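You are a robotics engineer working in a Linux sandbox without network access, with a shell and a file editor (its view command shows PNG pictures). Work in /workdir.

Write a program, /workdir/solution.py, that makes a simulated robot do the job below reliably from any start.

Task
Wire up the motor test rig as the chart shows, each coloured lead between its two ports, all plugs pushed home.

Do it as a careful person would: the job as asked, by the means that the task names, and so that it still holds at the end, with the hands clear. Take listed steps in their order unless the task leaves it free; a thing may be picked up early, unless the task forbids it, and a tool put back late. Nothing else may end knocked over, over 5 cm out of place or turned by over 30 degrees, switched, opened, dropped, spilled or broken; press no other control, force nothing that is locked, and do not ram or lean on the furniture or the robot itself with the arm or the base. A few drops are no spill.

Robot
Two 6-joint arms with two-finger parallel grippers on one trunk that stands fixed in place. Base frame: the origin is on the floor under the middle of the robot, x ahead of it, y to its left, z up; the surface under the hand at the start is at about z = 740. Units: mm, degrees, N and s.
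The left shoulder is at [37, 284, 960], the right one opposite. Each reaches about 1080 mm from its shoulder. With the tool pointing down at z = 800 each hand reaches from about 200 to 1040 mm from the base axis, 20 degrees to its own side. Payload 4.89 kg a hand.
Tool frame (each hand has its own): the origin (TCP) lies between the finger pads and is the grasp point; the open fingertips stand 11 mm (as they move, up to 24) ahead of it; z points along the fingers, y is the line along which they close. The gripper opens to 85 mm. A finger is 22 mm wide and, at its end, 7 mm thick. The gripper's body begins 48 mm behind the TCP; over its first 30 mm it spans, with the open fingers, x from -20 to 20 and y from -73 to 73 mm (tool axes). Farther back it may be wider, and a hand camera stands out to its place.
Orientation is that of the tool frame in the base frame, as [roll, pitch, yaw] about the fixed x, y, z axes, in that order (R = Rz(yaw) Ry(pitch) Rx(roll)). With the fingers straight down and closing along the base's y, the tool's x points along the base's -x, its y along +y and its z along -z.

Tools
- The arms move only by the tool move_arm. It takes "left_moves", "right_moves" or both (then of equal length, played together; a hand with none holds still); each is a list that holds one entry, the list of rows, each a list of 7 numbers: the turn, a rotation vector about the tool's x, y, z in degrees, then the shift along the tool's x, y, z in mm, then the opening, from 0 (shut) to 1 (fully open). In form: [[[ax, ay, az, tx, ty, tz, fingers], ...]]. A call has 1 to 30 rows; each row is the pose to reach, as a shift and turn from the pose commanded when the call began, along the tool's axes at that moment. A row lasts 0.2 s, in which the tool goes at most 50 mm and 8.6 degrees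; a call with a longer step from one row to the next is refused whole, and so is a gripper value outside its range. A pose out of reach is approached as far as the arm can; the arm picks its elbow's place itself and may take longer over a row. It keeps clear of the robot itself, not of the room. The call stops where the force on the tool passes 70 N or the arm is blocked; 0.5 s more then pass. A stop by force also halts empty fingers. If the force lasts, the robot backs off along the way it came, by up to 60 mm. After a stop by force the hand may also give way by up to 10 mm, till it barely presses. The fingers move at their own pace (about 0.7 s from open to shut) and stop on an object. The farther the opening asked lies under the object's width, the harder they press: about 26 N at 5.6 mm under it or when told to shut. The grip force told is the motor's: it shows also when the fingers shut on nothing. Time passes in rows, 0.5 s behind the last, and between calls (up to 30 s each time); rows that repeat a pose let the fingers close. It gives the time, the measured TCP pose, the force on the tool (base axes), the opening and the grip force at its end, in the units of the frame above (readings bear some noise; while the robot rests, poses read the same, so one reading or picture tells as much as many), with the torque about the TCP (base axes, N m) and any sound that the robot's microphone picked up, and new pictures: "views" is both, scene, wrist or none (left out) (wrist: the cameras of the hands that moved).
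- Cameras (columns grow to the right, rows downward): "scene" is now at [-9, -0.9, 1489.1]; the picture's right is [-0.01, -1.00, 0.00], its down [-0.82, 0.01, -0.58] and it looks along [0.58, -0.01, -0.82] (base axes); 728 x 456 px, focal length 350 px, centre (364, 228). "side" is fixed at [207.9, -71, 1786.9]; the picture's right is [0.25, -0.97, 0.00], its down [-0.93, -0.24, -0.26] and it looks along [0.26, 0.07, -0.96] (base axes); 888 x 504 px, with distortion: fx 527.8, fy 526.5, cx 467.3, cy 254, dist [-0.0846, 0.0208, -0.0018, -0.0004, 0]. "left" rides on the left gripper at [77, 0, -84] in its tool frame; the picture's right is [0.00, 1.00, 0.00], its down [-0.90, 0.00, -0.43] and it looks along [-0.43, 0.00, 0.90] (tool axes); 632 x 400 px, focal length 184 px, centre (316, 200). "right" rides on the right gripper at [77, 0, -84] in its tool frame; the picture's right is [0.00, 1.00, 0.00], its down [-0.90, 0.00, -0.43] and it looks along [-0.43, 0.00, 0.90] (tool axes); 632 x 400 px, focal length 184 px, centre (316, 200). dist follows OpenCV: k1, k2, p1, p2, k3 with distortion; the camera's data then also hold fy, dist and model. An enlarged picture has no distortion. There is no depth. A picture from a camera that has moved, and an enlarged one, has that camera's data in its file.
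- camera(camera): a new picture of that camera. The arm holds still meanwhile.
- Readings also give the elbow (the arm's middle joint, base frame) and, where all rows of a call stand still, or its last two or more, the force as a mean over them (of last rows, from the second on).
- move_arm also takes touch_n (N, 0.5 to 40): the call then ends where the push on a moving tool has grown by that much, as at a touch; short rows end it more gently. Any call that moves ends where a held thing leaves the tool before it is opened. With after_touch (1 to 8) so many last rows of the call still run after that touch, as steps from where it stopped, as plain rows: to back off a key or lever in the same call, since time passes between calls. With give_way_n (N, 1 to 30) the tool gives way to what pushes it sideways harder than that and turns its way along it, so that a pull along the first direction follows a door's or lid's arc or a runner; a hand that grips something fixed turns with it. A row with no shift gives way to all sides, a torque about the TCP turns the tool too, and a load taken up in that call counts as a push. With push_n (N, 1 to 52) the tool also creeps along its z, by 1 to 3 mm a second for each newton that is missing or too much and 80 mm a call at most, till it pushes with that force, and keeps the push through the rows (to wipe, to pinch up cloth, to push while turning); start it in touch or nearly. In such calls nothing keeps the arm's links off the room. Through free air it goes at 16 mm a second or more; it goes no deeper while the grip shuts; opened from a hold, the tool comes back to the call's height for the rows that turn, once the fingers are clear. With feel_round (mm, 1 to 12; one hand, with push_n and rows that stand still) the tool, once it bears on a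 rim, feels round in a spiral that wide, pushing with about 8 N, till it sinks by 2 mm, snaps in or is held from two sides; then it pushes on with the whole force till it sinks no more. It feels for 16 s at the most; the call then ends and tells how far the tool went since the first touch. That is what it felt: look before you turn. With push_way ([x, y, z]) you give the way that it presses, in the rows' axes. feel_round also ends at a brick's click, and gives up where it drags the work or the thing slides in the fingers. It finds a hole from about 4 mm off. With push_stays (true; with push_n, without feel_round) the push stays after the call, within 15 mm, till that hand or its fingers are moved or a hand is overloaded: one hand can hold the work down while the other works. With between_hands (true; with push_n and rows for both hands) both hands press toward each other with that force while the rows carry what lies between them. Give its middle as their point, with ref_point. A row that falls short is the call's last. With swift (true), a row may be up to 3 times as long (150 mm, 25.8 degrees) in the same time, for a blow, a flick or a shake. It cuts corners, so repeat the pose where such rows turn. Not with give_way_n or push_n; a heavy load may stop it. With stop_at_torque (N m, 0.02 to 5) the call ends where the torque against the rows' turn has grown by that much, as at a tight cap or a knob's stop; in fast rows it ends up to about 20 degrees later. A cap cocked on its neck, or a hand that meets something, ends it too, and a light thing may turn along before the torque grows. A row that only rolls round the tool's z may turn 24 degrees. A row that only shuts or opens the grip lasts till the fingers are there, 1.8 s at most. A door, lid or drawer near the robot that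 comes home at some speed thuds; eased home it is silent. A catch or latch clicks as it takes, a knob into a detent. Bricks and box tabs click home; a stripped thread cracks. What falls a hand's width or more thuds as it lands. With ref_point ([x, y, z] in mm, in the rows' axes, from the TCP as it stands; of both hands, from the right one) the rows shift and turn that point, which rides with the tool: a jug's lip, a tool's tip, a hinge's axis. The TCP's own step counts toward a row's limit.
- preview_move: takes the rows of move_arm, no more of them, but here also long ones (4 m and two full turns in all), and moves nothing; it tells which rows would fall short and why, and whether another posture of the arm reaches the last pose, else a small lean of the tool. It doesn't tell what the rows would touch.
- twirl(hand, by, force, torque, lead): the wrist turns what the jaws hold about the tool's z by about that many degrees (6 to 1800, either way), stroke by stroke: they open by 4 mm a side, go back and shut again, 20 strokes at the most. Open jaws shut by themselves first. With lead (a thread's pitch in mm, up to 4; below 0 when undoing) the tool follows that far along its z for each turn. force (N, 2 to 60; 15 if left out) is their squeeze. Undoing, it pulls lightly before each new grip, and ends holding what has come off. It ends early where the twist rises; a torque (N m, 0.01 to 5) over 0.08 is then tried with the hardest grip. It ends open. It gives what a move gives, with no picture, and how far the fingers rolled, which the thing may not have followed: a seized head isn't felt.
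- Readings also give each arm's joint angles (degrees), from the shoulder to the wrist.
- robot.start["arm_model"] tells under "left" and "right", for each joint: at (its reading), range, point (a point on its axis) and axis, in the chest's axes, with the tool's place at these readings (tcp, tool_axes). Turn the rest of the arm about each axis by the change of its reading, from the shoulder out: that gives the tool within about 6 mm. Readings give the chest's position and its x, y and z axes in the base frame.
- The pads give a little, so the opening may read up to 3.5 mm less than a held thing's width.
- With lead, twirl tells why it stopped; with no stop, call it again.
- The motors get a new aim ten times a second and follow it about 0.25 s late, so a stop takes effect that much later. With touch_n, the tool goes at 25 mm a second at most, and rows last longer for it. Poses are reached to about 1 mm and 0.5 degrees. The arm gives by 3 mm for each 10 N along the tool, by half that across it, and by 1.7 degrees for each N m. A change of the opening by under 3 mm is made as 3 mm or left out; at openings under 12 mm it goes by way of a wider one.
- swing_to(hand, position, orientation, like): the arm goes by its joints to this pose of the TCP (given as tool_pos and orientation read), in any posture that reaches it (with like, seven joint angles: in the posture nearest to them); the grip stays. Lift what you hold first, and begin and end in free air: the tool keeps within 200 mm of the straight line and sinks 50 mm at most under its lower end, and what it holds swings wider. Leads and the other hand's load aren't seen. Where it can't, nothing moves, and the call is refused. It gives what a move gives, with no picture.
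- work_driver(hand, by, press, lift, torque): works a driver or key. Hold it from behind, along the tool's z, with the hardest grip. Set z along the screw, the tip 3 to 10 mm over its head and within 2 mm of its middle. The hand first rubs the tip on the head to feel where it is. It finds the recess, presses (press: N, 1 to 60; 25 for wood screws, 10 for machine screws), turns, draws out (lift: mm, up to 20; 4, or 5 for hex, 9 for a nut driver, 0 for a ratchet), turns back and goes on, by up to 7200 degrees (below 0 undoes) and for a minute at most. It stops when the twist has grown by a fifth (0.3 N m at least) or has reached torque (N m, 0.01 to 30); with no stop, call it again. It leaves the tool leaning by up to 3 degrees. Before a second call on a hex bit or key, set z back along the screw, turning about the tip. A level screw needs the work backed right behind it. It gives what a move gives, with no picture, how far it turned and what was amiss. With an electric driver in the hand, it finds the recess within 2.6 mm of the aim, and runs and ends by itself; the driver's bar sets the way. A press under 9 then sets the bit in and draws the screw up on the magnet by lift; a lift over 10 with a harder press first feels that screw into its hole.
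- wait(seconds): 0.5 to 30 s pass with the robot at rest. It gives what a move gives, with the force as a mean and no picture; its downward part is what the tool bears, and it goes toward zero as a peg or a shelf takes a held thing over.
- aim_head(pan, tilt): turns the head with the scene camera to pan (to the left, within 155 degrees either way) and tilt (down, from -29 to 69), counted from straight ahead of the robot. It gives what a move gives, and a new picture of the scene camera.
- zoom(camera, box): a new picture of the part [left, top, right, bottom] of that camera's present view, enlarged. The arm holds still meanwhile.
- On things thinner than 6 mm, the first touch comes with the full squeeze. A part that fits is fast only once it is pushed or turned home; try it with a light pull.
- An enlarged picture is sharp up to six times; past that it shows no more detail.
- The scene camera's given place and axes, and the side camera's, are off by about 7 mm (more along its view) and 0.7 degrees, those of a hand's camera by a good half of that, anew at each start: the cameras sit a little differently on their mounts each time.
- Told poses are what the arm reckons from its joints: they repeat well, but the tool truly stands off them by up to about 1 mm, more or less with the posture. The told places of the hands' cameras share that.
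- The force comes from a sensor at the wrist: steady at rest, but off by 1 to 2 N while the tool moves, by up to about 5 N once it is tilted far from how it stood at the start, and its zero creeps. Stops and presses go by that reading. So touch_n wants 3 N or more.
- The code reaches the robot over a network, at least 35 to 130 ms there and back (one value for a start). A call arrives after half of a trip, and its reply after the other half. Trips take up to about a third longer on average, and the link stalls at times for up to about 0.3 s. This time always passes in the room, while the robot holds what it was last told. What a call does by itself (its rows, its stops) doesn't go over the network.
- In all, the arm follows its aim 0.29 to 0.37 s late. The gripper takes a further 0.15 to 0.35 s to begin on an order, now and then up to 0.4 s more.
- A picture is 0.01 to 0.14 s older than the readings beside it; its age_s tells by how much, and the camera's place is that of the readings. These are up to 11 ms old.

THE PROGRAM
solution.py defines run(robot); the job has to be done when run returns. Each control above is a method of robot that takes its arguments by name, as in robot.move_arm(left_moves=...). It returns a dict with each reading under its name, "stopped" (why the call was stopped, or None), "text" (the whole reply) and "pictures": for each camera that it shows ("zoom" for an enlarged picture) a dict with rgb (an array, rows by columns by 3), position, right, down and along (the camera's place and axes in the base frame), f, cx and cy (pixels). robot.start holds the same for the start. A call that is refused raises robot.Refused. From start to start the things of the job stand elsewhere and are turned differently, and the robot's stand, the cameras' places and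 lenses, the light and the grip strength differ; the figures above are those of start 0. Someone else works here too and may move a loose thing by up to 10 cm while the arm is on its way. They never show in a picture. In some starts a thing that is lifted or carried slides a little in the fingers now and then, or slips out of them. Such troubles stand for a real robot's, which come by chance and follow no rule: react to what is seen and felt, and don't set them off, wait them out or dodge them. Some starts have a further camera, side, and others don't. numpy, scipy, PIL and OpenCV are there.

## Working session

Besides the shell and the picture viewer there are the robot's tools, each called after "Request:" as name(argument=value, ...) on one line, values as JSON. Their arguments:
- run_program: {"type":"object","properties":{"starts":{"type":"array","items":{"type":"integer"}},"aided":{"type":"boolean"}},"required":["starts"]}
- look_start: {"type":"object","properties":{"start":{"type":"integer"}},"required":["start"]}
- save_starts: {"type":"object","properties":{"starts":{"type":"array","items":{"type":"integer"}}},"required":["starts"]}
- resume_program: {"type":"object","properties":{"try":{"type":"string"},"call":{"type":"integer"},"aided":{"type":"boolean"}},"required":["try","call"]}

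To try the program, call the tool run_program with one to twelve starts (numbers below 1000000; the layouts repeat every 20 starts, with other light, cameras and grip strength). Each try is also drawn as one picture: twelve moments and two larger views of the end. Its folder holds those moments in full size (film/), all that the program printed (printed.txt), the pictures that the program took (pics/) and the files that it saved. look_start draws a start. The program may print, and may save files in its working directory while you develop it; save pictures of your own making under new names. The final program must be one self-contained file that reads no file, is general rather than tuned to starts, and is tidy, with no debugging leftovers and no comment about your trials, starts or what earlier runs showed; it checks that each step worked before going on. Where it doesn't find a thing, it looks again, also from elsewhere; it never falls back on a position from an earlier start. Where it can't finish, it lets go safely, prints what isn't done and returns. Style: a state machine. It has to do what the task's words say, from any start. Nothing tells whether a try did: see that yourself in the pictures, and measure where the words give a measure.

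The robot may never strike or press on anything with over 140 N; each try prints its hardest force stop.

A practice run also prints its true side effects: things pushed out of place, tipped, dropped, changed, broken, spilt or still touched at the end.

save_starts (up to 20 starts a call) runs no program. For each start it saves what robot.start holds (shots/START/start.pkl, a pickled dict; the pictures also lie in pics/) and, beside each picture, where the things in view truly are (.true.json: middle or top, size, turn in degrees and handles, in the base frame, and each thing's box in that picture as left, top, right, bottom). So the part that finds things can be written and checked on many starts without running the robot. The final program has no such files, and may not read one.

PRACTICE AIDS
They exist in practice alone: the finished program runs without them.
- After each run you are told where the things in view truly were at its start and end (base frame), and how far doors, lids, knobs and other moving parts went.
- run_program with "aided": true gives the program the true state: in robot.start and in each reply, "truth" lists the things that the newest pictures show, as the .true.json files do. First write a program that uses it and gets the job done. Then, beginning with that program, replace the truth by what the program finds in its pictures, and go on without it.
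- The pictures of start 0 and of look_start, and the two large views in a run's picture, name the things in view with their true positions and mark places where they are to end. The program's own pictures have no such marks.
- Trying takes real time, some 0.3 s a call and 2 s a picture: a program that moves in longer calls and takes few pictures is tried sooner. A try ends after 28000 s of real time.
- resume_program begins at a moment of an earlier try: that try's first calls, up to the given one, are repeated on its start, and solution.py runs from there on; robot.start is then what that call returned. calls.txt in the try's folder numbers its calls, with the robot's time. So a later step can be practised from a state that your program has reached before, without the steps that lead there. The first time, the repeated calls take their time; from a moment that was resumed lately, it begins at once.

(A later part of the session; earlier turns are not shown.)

View /workdir/out/g0.png

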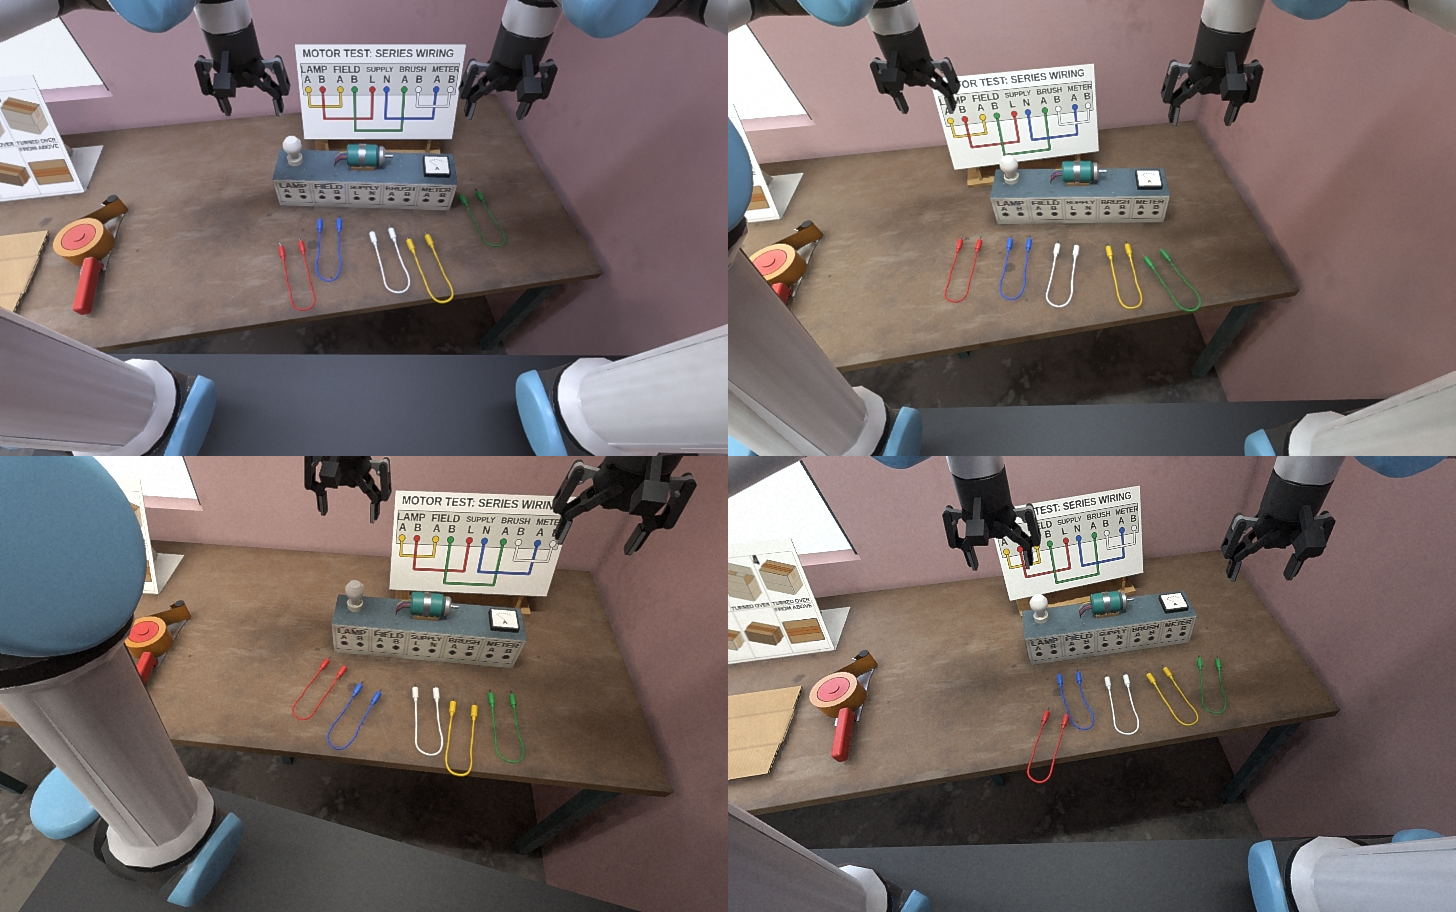

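View /workdir/out/g4.png

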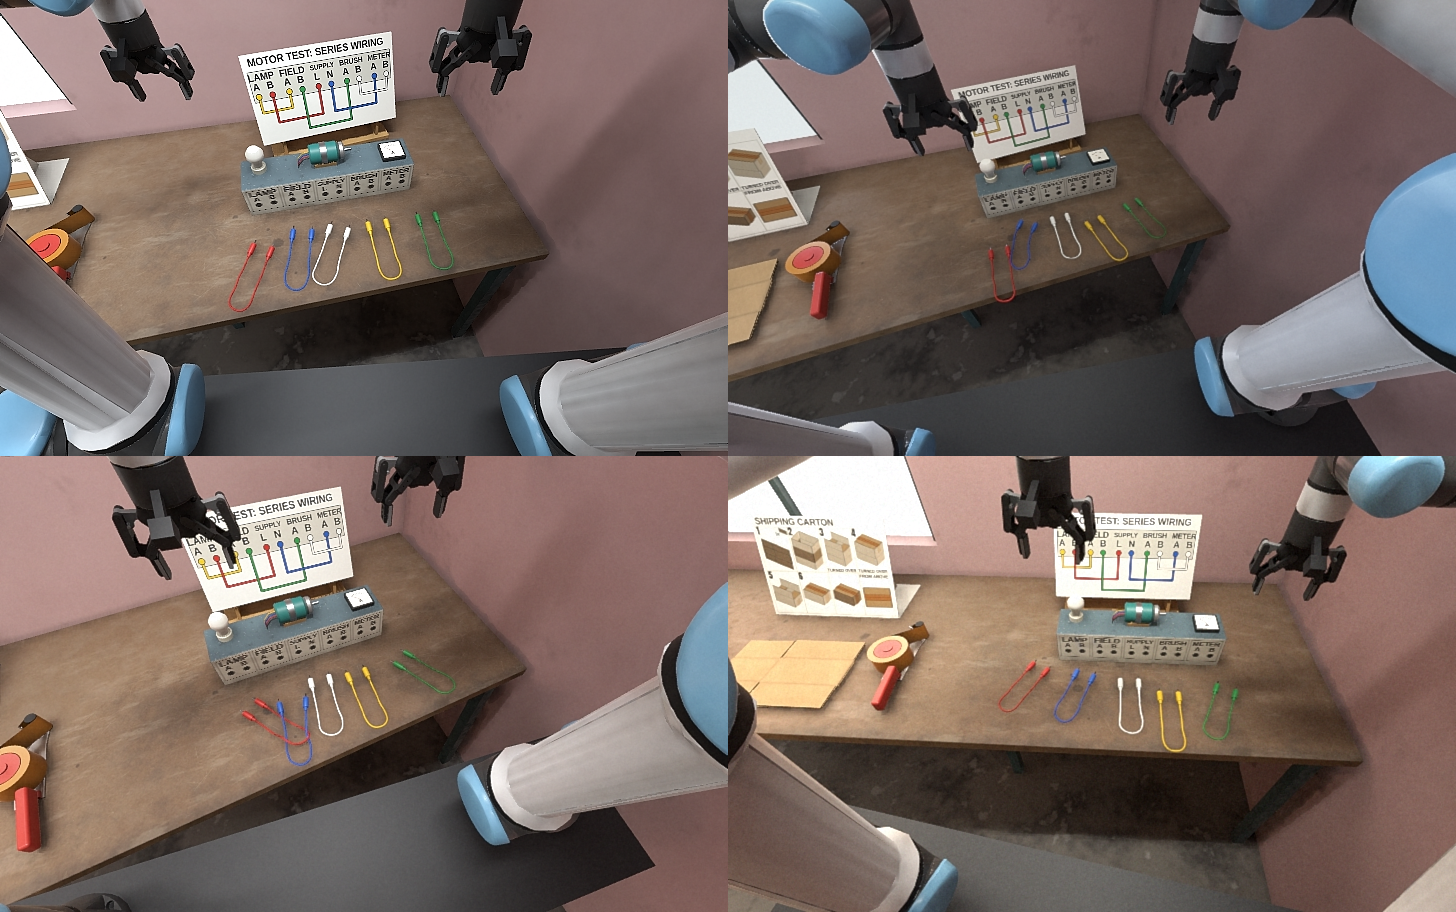

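View /workdir/out/g8.png

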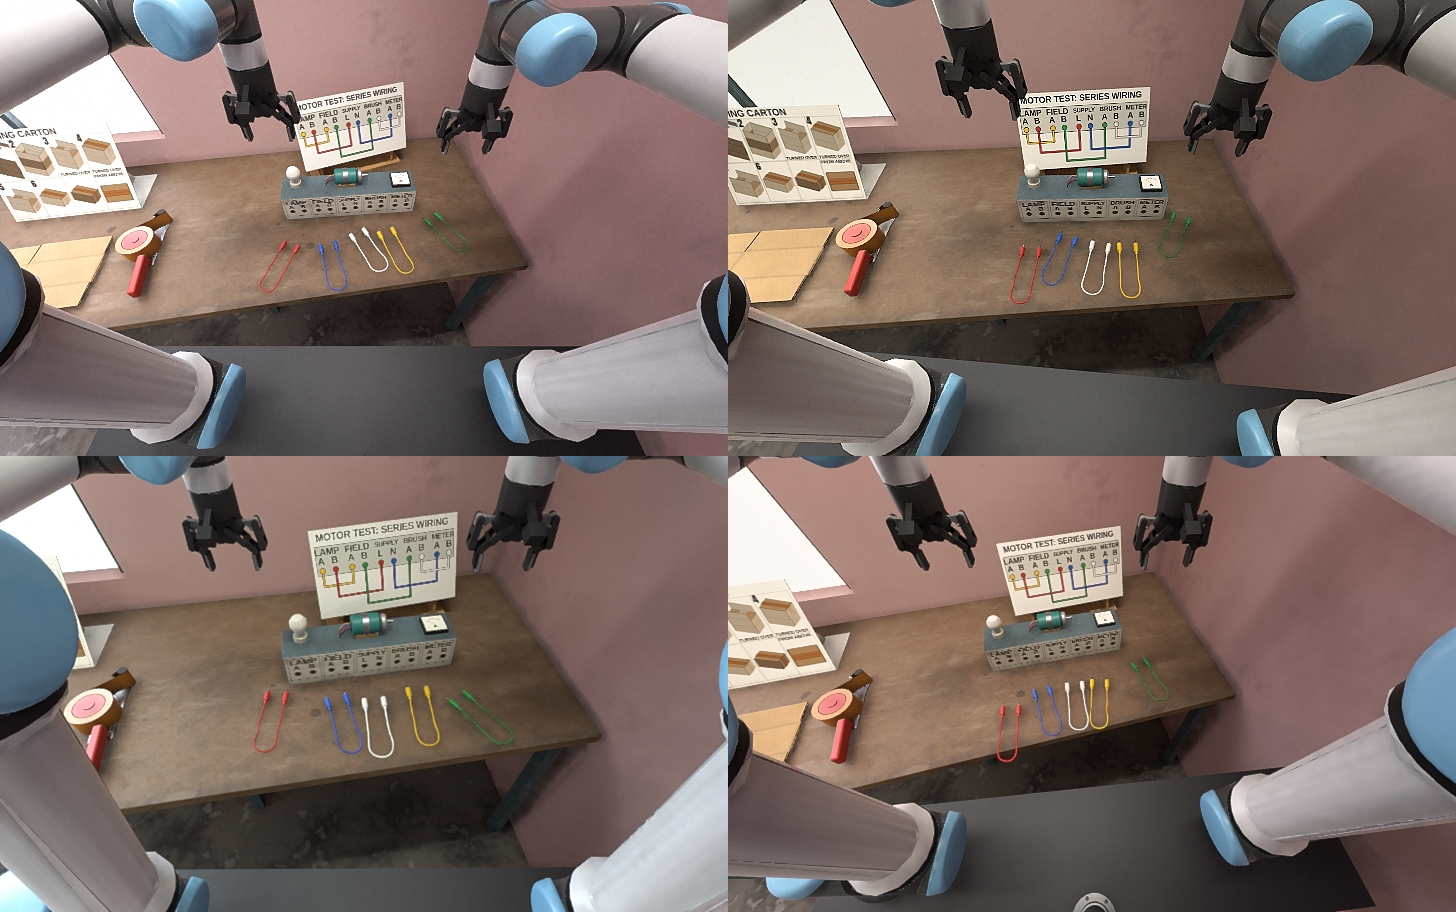

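View /workdir/out/g12.png

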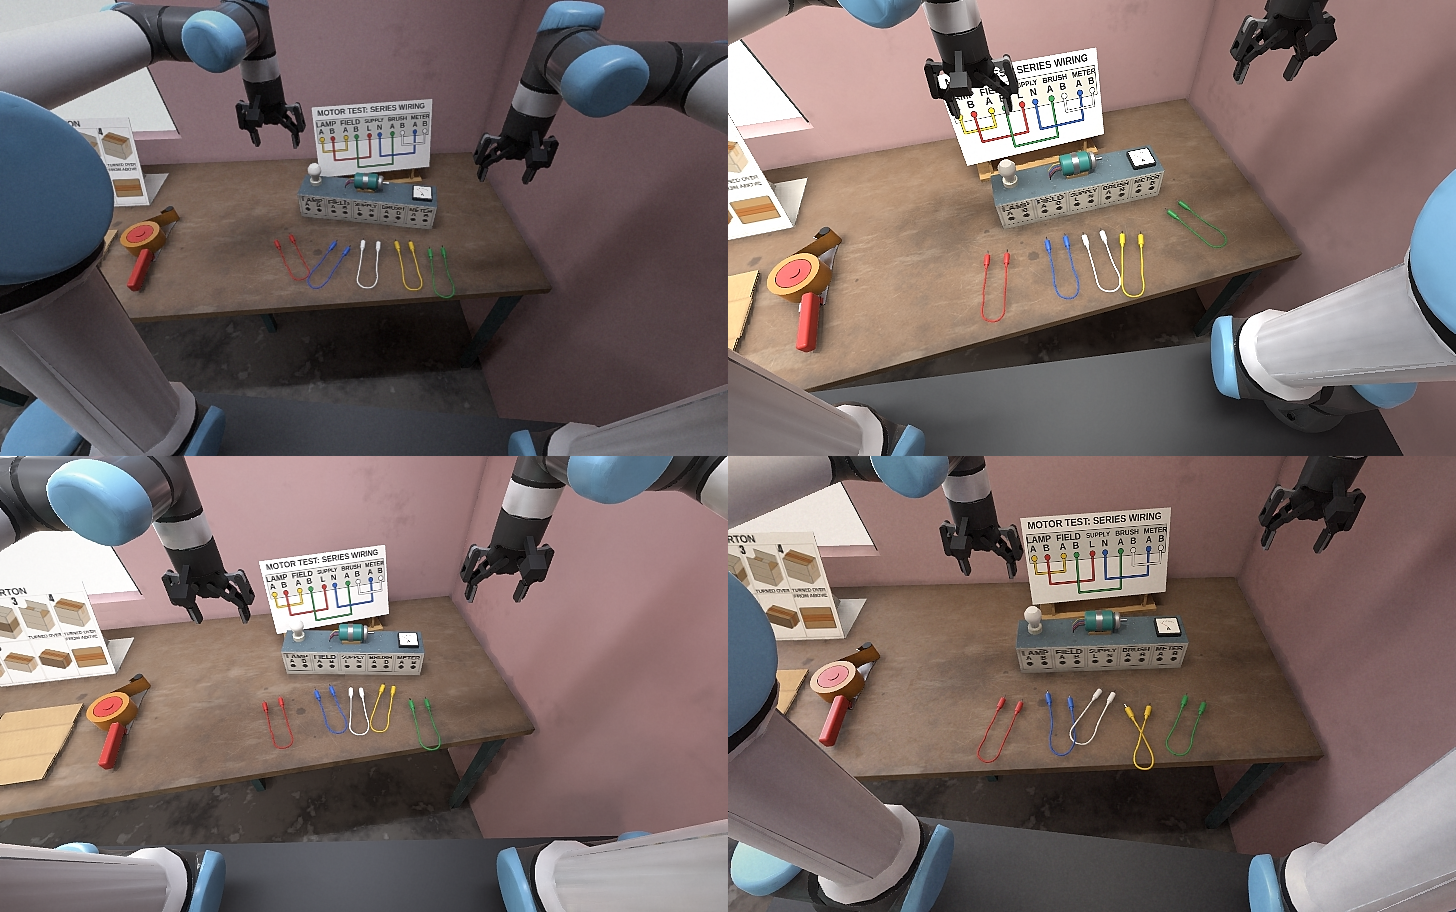

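View /workdir/out/g16.png

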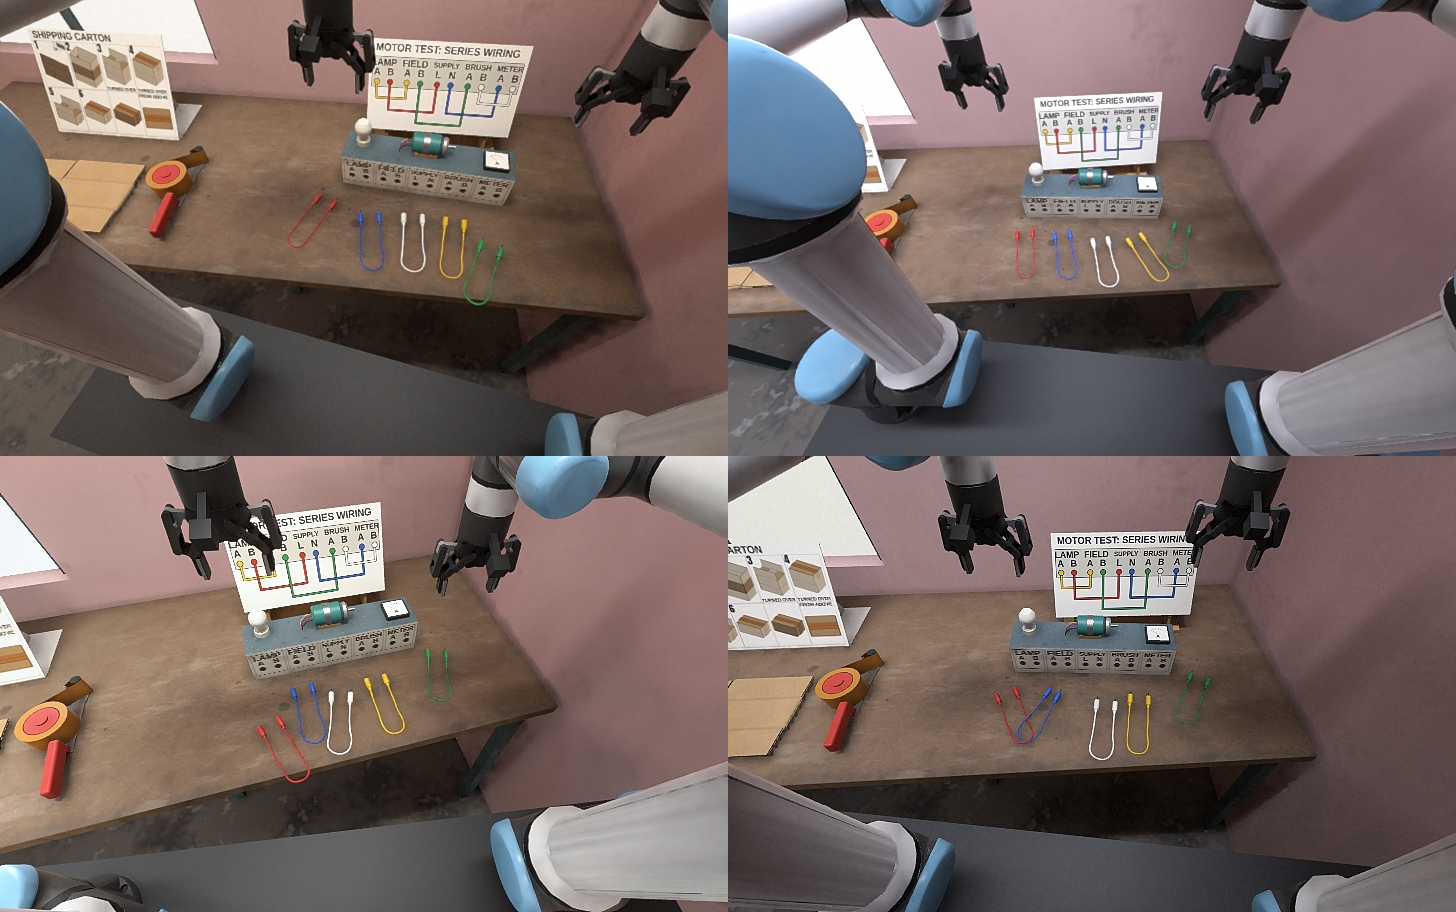

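```bash
cd /workdir; cat > dev/base.py <<'EOF'
import numpy as np, cv2, json, pickle
from scipy.spatial.transform import Rotation as Rot
from PIL import Image

def unit(v):
    v=np.asarray(v,float); return v/np.linalg.norm(v)
def tool_rot(heading, tilt, flip=False):
    """fingers tilted `tilt` deg from straight down toward `heading`."""
    R=Rot.from_euler('z',heading,degrees=True)*Rot.from_euler('y',-tilt,degrees=True)*Rot.from_matrix(np.diag([-1.,1,-1]))
    if flip: R=R*Rot.from_euler('z',180,degrees=True)
    return R.as_matrix()
def project(pic,P):
    d=np.asarray(P,float)-pic['position']
    z=d@pic['along']
    return np.stack([pic['cx']+pic['f']*(d@pic['right'])/z,pic['cy']+pic['f']*(d@pic['down'])/z],-1)
class Bot:
    def __init__(s,robot):
        s.r=robot; s.last=robot.start; s.open={h:min(1,robot.start[h+'_gripper_width']/85) for h in('left','right')}
    def pose(s,h):
        return np.array(s.last[h+'_tool_pos']),Rot.from_euler('xyz',s.last[h+'_orientation'],degrees=True).as_matrix()
    def go(s,h,p=None,R=None,g=None,step=45,astep=8,hold=0,**kw):
        p0,R0=s.pose(h)
        p=p0 if p is None else np.array(p,float); R=R0 if R is None else R
        if g is not None: s.open[h]=g
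        rv=Rot.from_matrix(R0.T@R).as_rotvec(degrees=True); t=R0.T@(p-p0)
        n=max(1,int(np.ceil(max(np.linalg.norm(rv)/astep,np.linalg.norm(t)/step))))
        rows=[[*(rv*k/n),*(t*k/n),s.open[h]] for k in range(1,n+1)]
        rows+= [rows[-1]]*hold
        rows=[[float(x) for x in r] for r in rows]
        kw.setdefault('views','none')
        s.last=s.r.move_arm(**{h+'_moves':[rows]},**kw)
        return s.last
    def cam(s,c):
        r=s.r.camera(camera=c); return r['pictures'][c]
    def zoom(s,c,box):
        r=s.r.zoom(camera=c,box=[int(x) for x in box]); return r['pictures']['zoom']
def save(pic,name):
    Image.fromarray(pic['rgb']).save(name+'.png'); pickle.dump(pic,open(name+'.pkl','wb'))
EOF
cat dev/base.py > solution.py; cat >> solution.py <<'EOF'
def run(robot):
    b=Bot(robot)
    print([k for k in robot.start])
    r=robot.zoom(camera='scene',box=[260,120,480,240]); print(r['text']); print({k:v for k,v in r.items() if k!='pictures'})
    p=r['pictures']['zoom']; print({k:(v if k!='rgb' else v.shape) for k,v in p.items()}); save(p,'z1')
    save(b.zoom('scene',[270,170,390,245]),'z2')
    r=b.go('left',[470,130,860],tool_rot(0,15),views='wrist'); print(r['text']); save(r['pictures']['left'],'l1')
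    p=b.zoom('left',[216,100,416,226]);save(p,'l2'); print({k:(v if k!='rgb' else v.shape) for k,v in p.items()})
    save(b.cam('scene'),'s1')
    r=b.go('left',[450,100,800],tool_rot(0,25),g=0.3,views='wrist'); print(r['text']); save(r['pictures']['left'],'l3')
    save(b.zoom('left',[216,130,416,256]),'l4')
    R=Rot.from_euler('x',35,degrees=True).as_matrix()@tool_rot(90,0)
    r=b.go('right',[450,-150,900],tool_rot(80,20),views='wrist'); print(r['text']); save(r['pictures']['right'],'r1')
    save(b.zoom('right',[166,130,466,320]),'r2')
    save(b.cam('side'),'d1')
EOF
```

```text
(no output)
```

Request:
run_program(starts=[0], aided=true)

```text
start 0: the program ran to its end; ended at 9 s after 10 calls; force stops 0; side effects: none; picture: runs/002_start0/film.png
truly, at the start (base frame, mm): yellow test lead middle [358.0, -163.0, 743.0]; yellow plug middle [447.0, -112.0, 747.0], turned -74.0 degrees; yellow plug middle [461.0, -160.0, 747.0], turned -74.0 degrees; red test lead middle [338.0, 154.0, 743.0]; red plug middle [425.0, 207.0, 747.0], turned -73.0 degrees; red plug middle [440.0, 159.0, 747.0], turned -73.0 degrees; green test lead middle [504.0, -318.0, 743.0]; green plug middle [593.0, -267.0, 747.0], turned -74.0 degrees; green plug middle [606.0, -315.0, 747.0], turned -74.0 degrees; blue test lead middle [409.0, 90.0, 743.0]; blue plug middle [507.0, 119.0, 747.0], turned -88.0 degrees; blue plug middle [509.0, 69.0, 747.0], turned -88.0 degrees; white test lead middle [378.0, -66.0, 743.0]; white plug middle [468.0, -19.0, 747.0], turned -77.0 degrees; white plug middle [480.0, -67.0, 747.0], turned -77.0 degrees; motor test rig middle [619.0, 2.0, 830.0], turned -92.0 degrees
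truly, at the end (base frame, mm): yellow test lead middle [358.0, -163.0, 743.0]; yellow plug middle [447.0, -112.0, 747.0], turned -74.0 degrees; yellow plug middle [461.0, -160.0, 747.0], turned -74.0 degrees; red test lead middle [338.0, 154.0, 743.0]; red plug middle [425.0, 207.0, 747.0], turned -73.0 degrees; red plug middle [440.0, 159.0, 747.0], turned -73.0 degrees; green test lead middle [504.0, -318.0, 743.0]; green plug middle [593.0, -267.0, 747.0], turned -74.0 degrees; green plug middle [606.0, -315.0, 747.0], turned -74.0 degrees; blue test lead middle [409.0, 90.0, 743.0]; blue plug middle [507.0, 119.0, 747.0], turned -88.0 degrees; blue plug middle [509.0, 69.0, 747.0], turned -88.0 degrees; white test lead middle [378.0, -66.0, 743.0]; white plug middle [468.0, -19.0, 747.0], turned -77.0 degrees; white plug middle [480.0, -67.0, 747.0], turned -77.0 degrees; motor test rig middle [619.0, 2.0, 830.0], turned -92.0 degrees
th: 85.1
left_grasp_force: 0.1
left_joint angles: [22.7, 12.2, 0.0, 128.9, 154.8, 95.9, 22.1]
left_elbow: [139.9, 378.9, 1374.9]
right_tool_pos: [510.4, -231.2, 1092.2]
right_orientation: [180.0, 0.0, 180.0]
right_contact_force: [-0.3, 0.4, 0.0]
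right_wrist_torque: [-0.05, -0.04, -0.01]
right_gripper_width: 85.1
right_grasp_force: 0.2
right_joint angles: [6.8, -2.6, 0.0, 99.9, 97.4, 90.0, 6.8]
right_elbow: [39.9, -415.1, 1385.1]
left joints allow a turn about the tool's z of: [190.0, -150.0]
chest position: [0.1, 0.1, 960.0]
chest axes: [[1.0, 0.0, 0.0], [0.0, 1.0, 0.0], [0.0, 0.0, 1.0]]
head pan, tilt: [-0.7, 54.8]
{'position': array([374.5, 131. , 922.3]), 'right': array([-0.0027,  1.    ,  0.003 ]), 'down': array([7.613e-01, 1.000e-04, 6.484e-01]), 'along': array([ 0.6484,  0.004 , -0.7613]), 'f': 582.5, 'cx': 316.0, 'cy': 316.9, 'age_s': 0.037, 'rgb': (400, 632, 3)}
time: 5.1
left_tool_pos: [449.6, 99.2, 800.1]
left_orientation: [-179.7, 25.2, -179.9]
left_contact_force: [-0.1, -0.4, -0.6]
left_wrist_torque: [0.05, -0.09, 0.02]
left_gripper_width: 26.0
left_grasp_force: 0.2
left_joint angles: [29.9, 24.3, 0.0, 134.7, 181.3, 102.0, 27.6]
left_elbow: [207.9, 326.7, 1347.0]
right_tool_pos: [510.4, -231.4, 1092.2]
right_orientation: [180.0, 0.0, 180.0]
right_contact_force: [-0.6, 0.1, 0.0]
right_wrist_torque: [-0.02, -0.09, 0.0]
right_gripper_width: 85.1
right_grasp_force: 0.0
right_joint angles: [6.8, -2.6, 0.0, 99.9, 97.4, 90.0, 6.8]
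right_elbow: [39.9, -415.1, 1385.1]
left joints allow a turn about the tool's z of: [200.0, -140.0]
chest position: [0.1, 0.1, 960.0]
chest axes: [[1.0, 0.0, 0.0], [0.0, 1.0, 0.0], [0.0, 0.0, 1.0]]
head pan, tilt: [-0.7, 54.8]
time: 8.5
left_tool_pos: [449.6, 99.4, 800.1]
left_orientation: [-179.7, 25.2, -179.9]
left_contact_force: [-0.2, -0.2, -0.1]
left_wrist_torque: [0.02, -0.07, 0.01]
left_gripper_width: 26.0
left_grasp_force: 0.1
left_joint angles: [29.9, 24.3, 0.0, 134.7, 181.3, 102.0, 27.6]
left_elbow: [207.9, 326.7, 1347.0]
right_tool_pos: [450.1, -150.0, 900.4]
right_orientation: [-179.8, 20.1, -100.1]
right_contact_force: [-0.4, -0.2, 1.5]
right_wrist_torque: [-0.04, -0.05, -0.04]
right_gripper_width: 85.1
right_grasp_force: 0.0
right_joint angles: [8.1, 1.7, 0.0, 131.6, 140.0, 71.1, -70.6]
right_elbow: [70.9, -411.2, 1384.7]
right joints allow a turn about the tool's z of: [240.0, -100.0]
chest position: [0.1, 0.1, 960.0]
chest axes: [[1.0, 0.0, 0.0], [0.0, 1.0, 0.0], [0.0, 0.0, 1.0]]
head pan, tilt: [-0.7, 54.8]
```

```bash
cd /workdir; ls -R runs/002_start0; cat runs/002_start0/calls.txt; head -60 runs/002_start0/printed.txt | cut -c1-1500
```

```text
runs/002_start0:
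calls.txt
d1.pkl
d1.png
film
film.png
l1.pkl
l1.png
l2.pkl
l2.png
l3.pkl
l3.png
l4.pkl
l4.png
pics
printed.txt
r1.pkl
r1.png
r2.pkl
r2.png
s1.pkl
s1.png
solution.py
z1.pkl
z1.png
z2.pkl
z2.png

runs/002_start0/film:
00_0s.png
01_0s.png
02_3s.png
03_3s.png
04_3s.png
05_3s.png
06_8s.png
07_8s.png
08_8s.png
09_8s.png
10_9s.png
11_9s.png

runs/002_start0/pics:
000_left.json
000_left.png
000_right.json
000_right.png
000_scene.json
000_scene.png
000_side.json
000_side.png
001_zoom.json
001_zoom.png
002_zoom.json
002_zoom.png
003_left.json
003_left.png
004_zoom.json
004_zoom.png
005_scene.json
005_scene.png
006_left.json
006_left.png
007_zoom.json
007_zoom.png
008_right.json
008_right.png
010_zoom.json
010_zoom.png
011_side.json
011_side.png
1 0.1 s zoom
2 0.4 s zoom
3 2.6 s move_arm
4 2.9 s zoom
5 3.1 s camera
6 5.1 s move_arm
7 5.3 s zoom
8 8.5 s move_arm
9 8.8 s zoom
10 9.0 s camera
['stopped', 'text', 'time', 'left_tool_pos', 'left_orientation', 'left_contact_force', 'left_wrist_torque', 'left_gripper_width', 'left_grasp_force', 'left_joint angles', 'left_elbow', 'right_tool_pos', 'right_orientation', 'right_contact_force', 'right_wrist_torque', 'right_gripper_width', 'right_grasp_force', 'right_joint angles', 'right_elbow', 'chest position', 'chest axes', 'head pan, tilt', 'truth', 'pictures', 'arm_model']
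3.31 times; it has an f, cx and cy of its own
{'stopped': None, 'text': '3.31 times; it has an f, cx and cy of its own', '3.31 times; it has an f, cx and cy of its own': '', 'truth': [{'name': 'yellow test lead', 'centre': [358.0, -163.0, 743.0], 'corners': [[298.0, -162.0, 742.0], [307.0, -198.0, 742.0], [436.0, -167.0, 747.0], [422.0, -119.0, 747.0]], 'top_z': 747.0}, {'name': 'yellow plug', 'centre': [447.0, -112.0, 747.0], 'size': [13.0, 13.0, 51.0], 'yaw': -74.0, 'tilt': 90, 'foot_top_z': [740.0, 753.0]}, {'name': 'yellow plug', 'centre': [461.0, -160.0, 747.0], 'size': [13.0, 13.0, 51.0], 'yaw': -74.0, 'tilt': 90, 'foot_top_z': [740.0, 753.0]}, {'name': 'red test lead', 'centre': [338.0, 154.0, 743.0], 'corners': [[278.0, 154.0, 742.0], [287.0, 118.0, 742.0], [416.0, 152.0, 747.0], [401.0, 200.0, 747.0]], 'top_z': 747.0}, {'name': 'red plug', 'centre': [425.0, 207.0, 747.0], 'size': [13.0, 13.0, 51.0], 'yaw': -73.0, 'tilt': 90, 'foot_top_z': [740.0, 753.0]}, {'name': 'red plug', 'centre': [440.0, 159.0, 747.0], 'size': [13.0, 13.0, 51.0], 'yaw': -73.0, 'tilt': 90, 'foot_top_z': [740.0, 753.0]}, {'name': 'green test lead', 'centre': [504.0, -318.0, 743.0], 'corners': [[450.0, -309.0, 742.0], [458.0, -352.0, 742.0], [582.0, -322.0, 747.0], [568.0, -274.0, 747.0]], 'top_z': 747.0}, {'name': 'green plug', 'centre': [593.0, -267.0, 747.0], 'size': [13.0, 13.0, 51.0], 'yaw': -74.0, 'tilt': 90, 'foot_top_z': [740.0, 753.0]}, {'name': 'green plug', 'centre': [606.0, -315.0, 747.0], 'size': [13.0, 13.0, 51.0], 'yaw': -74.0,
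{'position': array([-9.0000e+00, -9.0000e-01,  1.4891e+03]), 'right': array([-0.0115, -0.9999,  0.    ]), 'down': array([-0.8172,  0.0094, -0.5762]), 'along': array([ 0.5762, -0.0066, -0.8173]), 'f': 1159.8, 'cx': 344.1, 'cy': 386.8, 'age_s': 0.027, 'rgb': (456, 728, 3)}
time: 2.6
left_tool_pos: [469.9, 130.5, 860.2]
left_orientation: [179.8, 14.9, -179.9]
left_contact_force: [-1.0, 0.5, 0.1]
left_wrist_torque: [-0.07, -0.15, 0.0]
left_gripper_width: 85.1
left_grasp_force: 0.1
left_joint angles: [22.7, 12.2, 0.0, 128.9, 154.8, 95.9, 22.1]
left_elbow: [139.9, 378.9, 1374.9]
right_tool_pos: [510.4, -231.2, 1092.2]
right_orientation: [180.0, 0.0, 180.0]
right_contact_force: [-0.3, 0.4, 0.0]
right_wrist_torque: [-0.05, -0.04, -0.01]
right_gripper_width: 85.1
right_grasp_force: 0.2
right_joint angles: [6.8, -2.6, 0.0, 99.9, 97.4, 90.0, 6.8]
right_elbow: [39.9, -415.1, 1385.1]
left joints allow a turn about the tool's z of: [190.0, -150.0]
chest position: [0.1, 0.1, 960.0]
chest axes: [[1.0, 0.0, 0.0], [0.0, 1.0, 0.0], [0.0, 0.0, 1.0]]
head pan, tilt: [-0.7, 54.8]
{'position': array([374.5, 131. , 922.3]), 'right': array([-0.0027,  1.    ,  0.003 ]), 'down': array([7.613e-01, 1.000e-04, 6.484e-01]), 'along': array([ 0.6484,  0.004 , -0.7613]), 'f': 582.5, 'cx': 316.0, 'cy': 316.9, 'age_s': 0.037, 'rgb': (400, 632, 3)}
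time: 5.1
left_tool_pos: [449.6, 99.2, 800.1]
left_orientation: [-179.7, 25.2, -179.9]
left_contact_force: [-0.1, -0.4, -0.6]
left_wrist_torque: [0.05, -0.09, 0.02]
left_gripper_width: 26.0
left_grasp_force: 0.2
left_joint angles: [29.9, 24.3, 0.0, 134.7, 181.3, 102.0, 27.6]
left_elbow: [207.9, 326.7, 1347.0]
right_tool_pos: [510.4, -231.4, 1092.2]
right_orientation: [180.0, 0.0, 180.0]
right_contact_force: [-0.6, 0.1, 0.0]
right_wrist_torque: [-0.02, -0.09, 0.0]
right_gripper_width: 85.1
right_grasp_force: 0.0
right_joint angles: [6.8, -2.6, 0.0, 99.9, 97.4, 90.0, 6.8]
right_elbow: [39.9, -415.1, 1385.1]
left joints allow a turn about the tool's z of: [200.0, -140.0]
chest position: [0.1, 0.1, 960.0]
chest axes: [[1.0, 0.0, 0.0], [0.0, 1.0, 0.0], [0.0, 0.0, 1.0]]
head pan, tilt: [-0.7, 54.8]
time: 8.5
left_tool_pos: [449.6, 99.4, 800.1]
left_orientation: [-179.7, 25.2, -179.9]
left_contact_force: [-0.2, -0.2, -0.1]
left_wrist_torque: [0.02, -0.07, 0.01]
left_gripper_width: 26.0
left_grasp_force: 0.1
left_joint angles: [29.9, 24.3, 0.0, 134.7, 181.3, 102.0, 27.6]
left_elbow: [207.9, 326.7, 1347.0]
right_tool_pos: [450.1, -150.0, 900.4]
right_orientation: [-179.8, 20.1, -100.1]
right_contact_force: [-0.4, -0.2, 1.5]
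right_wrist_torque: [-0.04, -0.05, -0.04]
```

View /workdir/runs/002_start0/z2.png

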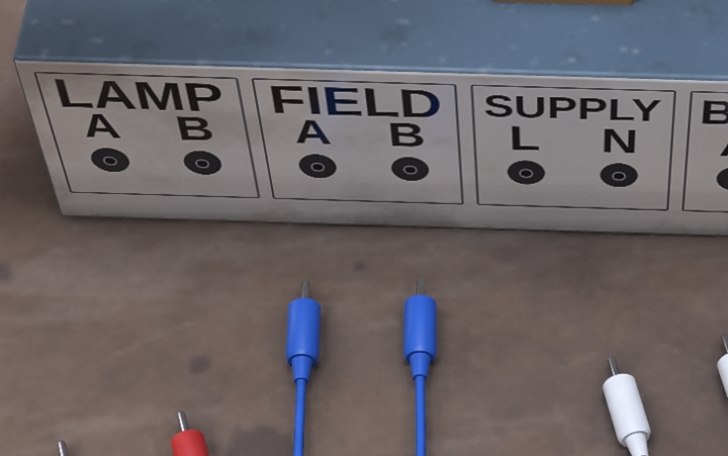

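View /workdir/runs/002_start0/l1.png

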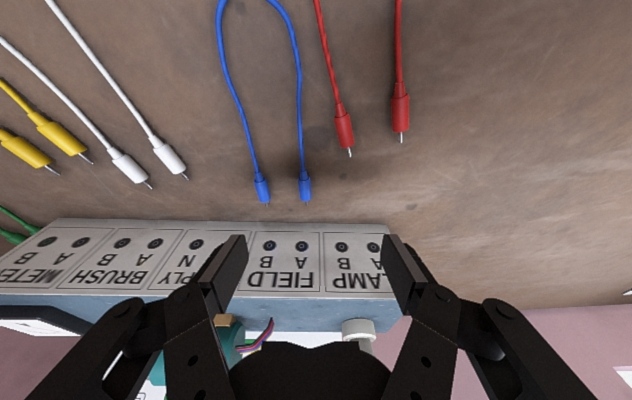

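View /workdir/runs/002_start0/l2.png

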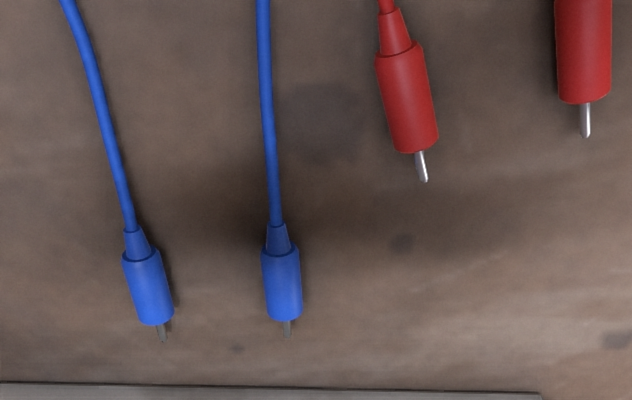

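View /workdir/runs/002_start0/l4.png

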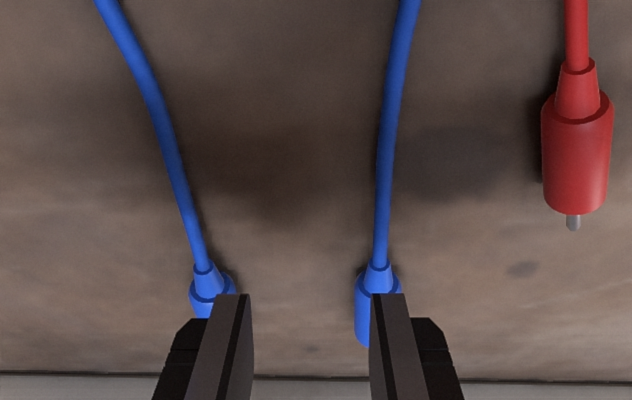

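View /workdir/runs/002_start0/r1.png

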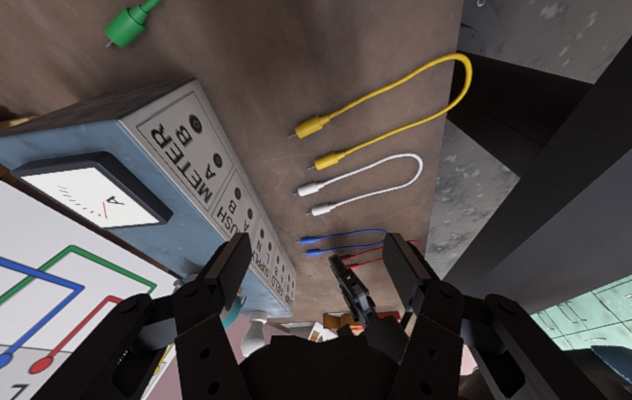

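View /workdir/runs/002_start0/film.png

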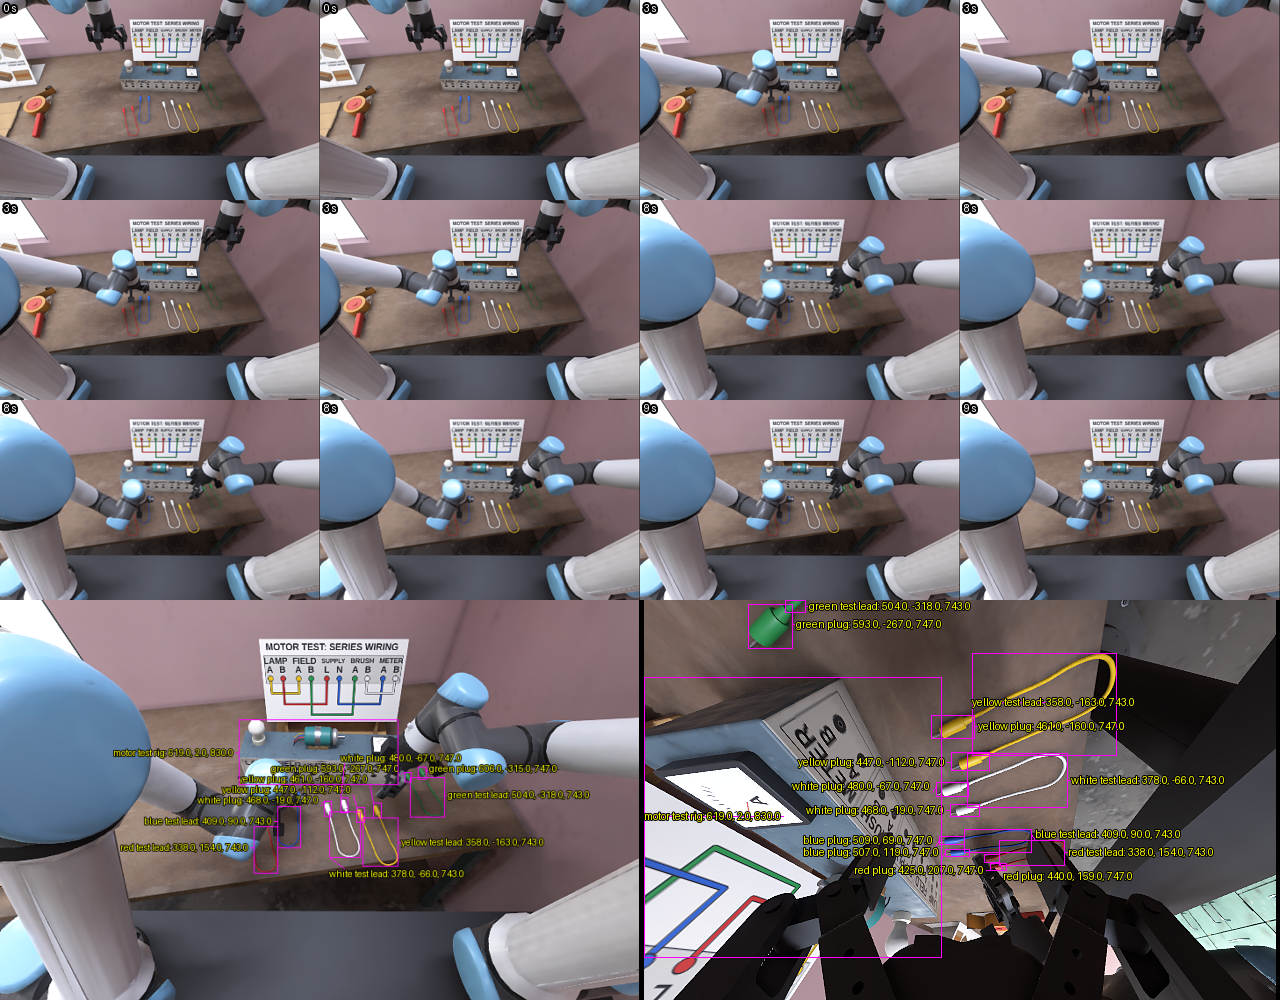

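```bash
cd /workdir; cat > dev/m1.py <<'EOF'
import sys; sys.path.insert(0,'dev')
from base import *
def ray(pic,uv):
    uv=np.asarray(uv,float)
    return pic['along']+np.multiply.outer((uv[...,0]-pic['cx'])/pic['f'],pic['right'])+np.multiply.outer((uv[...,1]-pic['cy'])/pic['f'],pic['down'])
def hit(pic,uv,p0,n):
    d=ray(pic,uv); t=((np.array(p0)-pic['position'])@n)/(d@n); return pic['position']+d*t[...,None]
L=lambda n:pickle.load(open('runs/002_start0/'+n+'.pkl','rb'))
a=np.radians(-2); n=np.array([np.cos(a),np.sin(a),0]); s=np.array([-n[1],n[0],0]); c=np.array([619,2,740.])-55*n
for nm,pts in [('z2',[(110,160),(202,162),(317,166),(409,169),(526,172),(619,175),(62,214),(14,60)]),('l1',[(373,247),(342,246),(302,246),(270,245),(195,244),(155,243),(123,243),(80,242),(47,241)])]:
    P=hit(L(nm),pts,c,n); print(nm); print(np.round(np.c_[(P-c)@s,P[:,2]],1))
p=L('l2'); P=hit(p,[(424,182),(419,151),(400,50),(391,10),(586,137),(584,100)],[0,0,746.5],np.array([0,0,1.])); print(P, np.linalg.norm(np.diff(P,axis=0),axis=1))
EOF
python3 dev/m1.py
```

```text
z2
[[180.8 809.9]
 [142.4 809.6]
 [ 94.4 808.4]
 [ 56.  807.5]
 [  7.1 806.9]
 [-31.7 806.1]
 [208.1 773.3]
 [208.2 869.8]]
l1
[[ 200.7  783.7]
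 [ 161.3  783.1]
 [ 110.9  784.2]
 [  71.   783.6]
 [ -20.5  784.3]
 [ -68.8  784. ]
 [-106.2  784.9]
 [-156.9  784.6]
 [-195.7  784.1]]
[[465.51469568 167.5502344  746.5       ]
 [454.6609402  164.6181201  746.5       ]
 [424.21509728 155.61954835 746.5       ]
 [413.8761503  152.15955171 746.5       ]
 [449.93983437 216.59436766 746.5       ]
 [438.3481677  212.46908454 746.5       ]] [11.24283338 31.74781323 10.90254105 73.84060411 12.30384887]
```

```bash
cd /workdir; cat dev/base.py > solution.py; cat >> solution.py <<'EOF'
def st(b,h,tag):
    r=b.last; print(tag,r['time'],r[h+'_tool_pos'],r[h+'_orientation'],'F',r[h+'_contact_force'],'w',r[h+'_gripper_width'],r[h+'_grasp_force'],r['stopped'], [l for l in r['text'].split('\n') if not l.startswith(('left','right','time','chest','head'))])
def tr(r,name):
    print('   ',[(o['name'],o['centre'],o.get('yaw'),o.get('tilt')) for o in r['truth'] if name in o['name'] or 'rig' in o['name']])
def run(robot):
    b=Bot(robot); h='left'
    T=15
    hd=17; P=np.array([425,207,746.5]); ax=np.array([np.cos(np.radians(hd)),np.sin(np.radians(hd)),0])
    R=tool_rot(hd,T); off=np.array([0,0,21.])
    G=P-3*ax-R@off
    b.go(h,G+[0,0,50],R,g=0.36); st(b,h,'hover')
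    save(b.zoom(h,[216,130,416,256]),'a0')
    b.go(h,G+[0,0,6],R); st(b,h,'low')
    b.go(h,G+[0,0,-5],R,touch_n=4,step=2); st(b,h,'touch')
    b.go(h,b.pose(h)[0]+[0,0,2.5],R); st(b,h,'up')
    save(b.zoom(h,[246,170,386,260]),'a1')
    b.go(h,g=0); st(b,h,'shut')
    p,Rr=b.pose(h); off=Rr.T@(P-p); print('off',off)
    save(b.zoom(h,[246,170,386,260]),'a2')
    a=np.radians(-2); n=np.array([np.cos(a),np.sin(a),0]); s=np.array([-n[1],n[0],0]); c=np.array([619,2,785.])-55*n
    port=c+160*s; R=tool_rot(-2,T)
    b.go(h,p+[0,0,40]); st(b,h,'lift')
    Q=port-25.5*n-R@off
    r=b.go(h,Q-20*n,R,step=20,views='both'); st(b,h,'pre'); tr(r,'red')
    save(r['pictures'][h],'a3'); save(b.zoom(h,[246,170,386,260]),'a4')
    r=b.go('right',[490,-20,850],tool_rot(80,30),views='wrist'); save(r['pictures']['right'],'b0')
    u=project(r['pictures']['right'],port-30*n); box=[u[0]-53,u[1]-33,u[0]+53,u[1]+33]
    save(b.zoom('right',box),'b1')
    b.go(h,Q-3*n,R); st(b,h,'near')
    save(b.zoom('right',box),'b2'); save(b.zoom(h,[246,170,386,260]),'a5')
    for k in range(0,20,2):
        b.go(h,Q+k*n,R,hold=2); st(b,h,'in%d'%k)
        if b.last[h+'_contact_force'][0]<-35: break
    save(b.zoom('right',box),'b3')
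    b.go(h,g=0.3);st(b,h,'open')
    r=b.go(h,b.pose(h)[0]+[-10,0,60],views='both'); tr(r,'red')
    save(b.zoom('right',box),'b4'); save(b.cam('right'),'b5')
EOF
cat > dev/mont.py <<'EOF'
import sys,numpy as np,cv2
from PIL import Image
out=sys.argv[1]; cols=int(sys.argv[2]); w=int(sys.argv[3]); fs=sys.argv[4:]
ims=[]
for f in fs:
    im=np.array(Image.open(f).convert('RGB')); h=int(round(w*400/632))
    sc=min(w/im.shape[1],h/im.shape[0]); im=cv2.resize(im,None,fx=sc,fy=sc,interpolation=cv2.INTER_AREA)
    c=np.zeros((h,w,3),np.uint8); c[:im.shape[0],:im.shape[1]]=im[:h,:w]
    cv2.putText(c,'/'.join(f.split('/')[-3:])[-40:],(3,12),0,0.4,(255,255,0),1); ims.append(c)
while len(ims)%cols: ims.append(np.zeros_like(ims[0]))
Image.fromarray(np.vstack([np.hstack(ims[i:i+cols]) for i in range(0,len(ims),cols)])).save(out)
EOF
```

```text
(no output)
```

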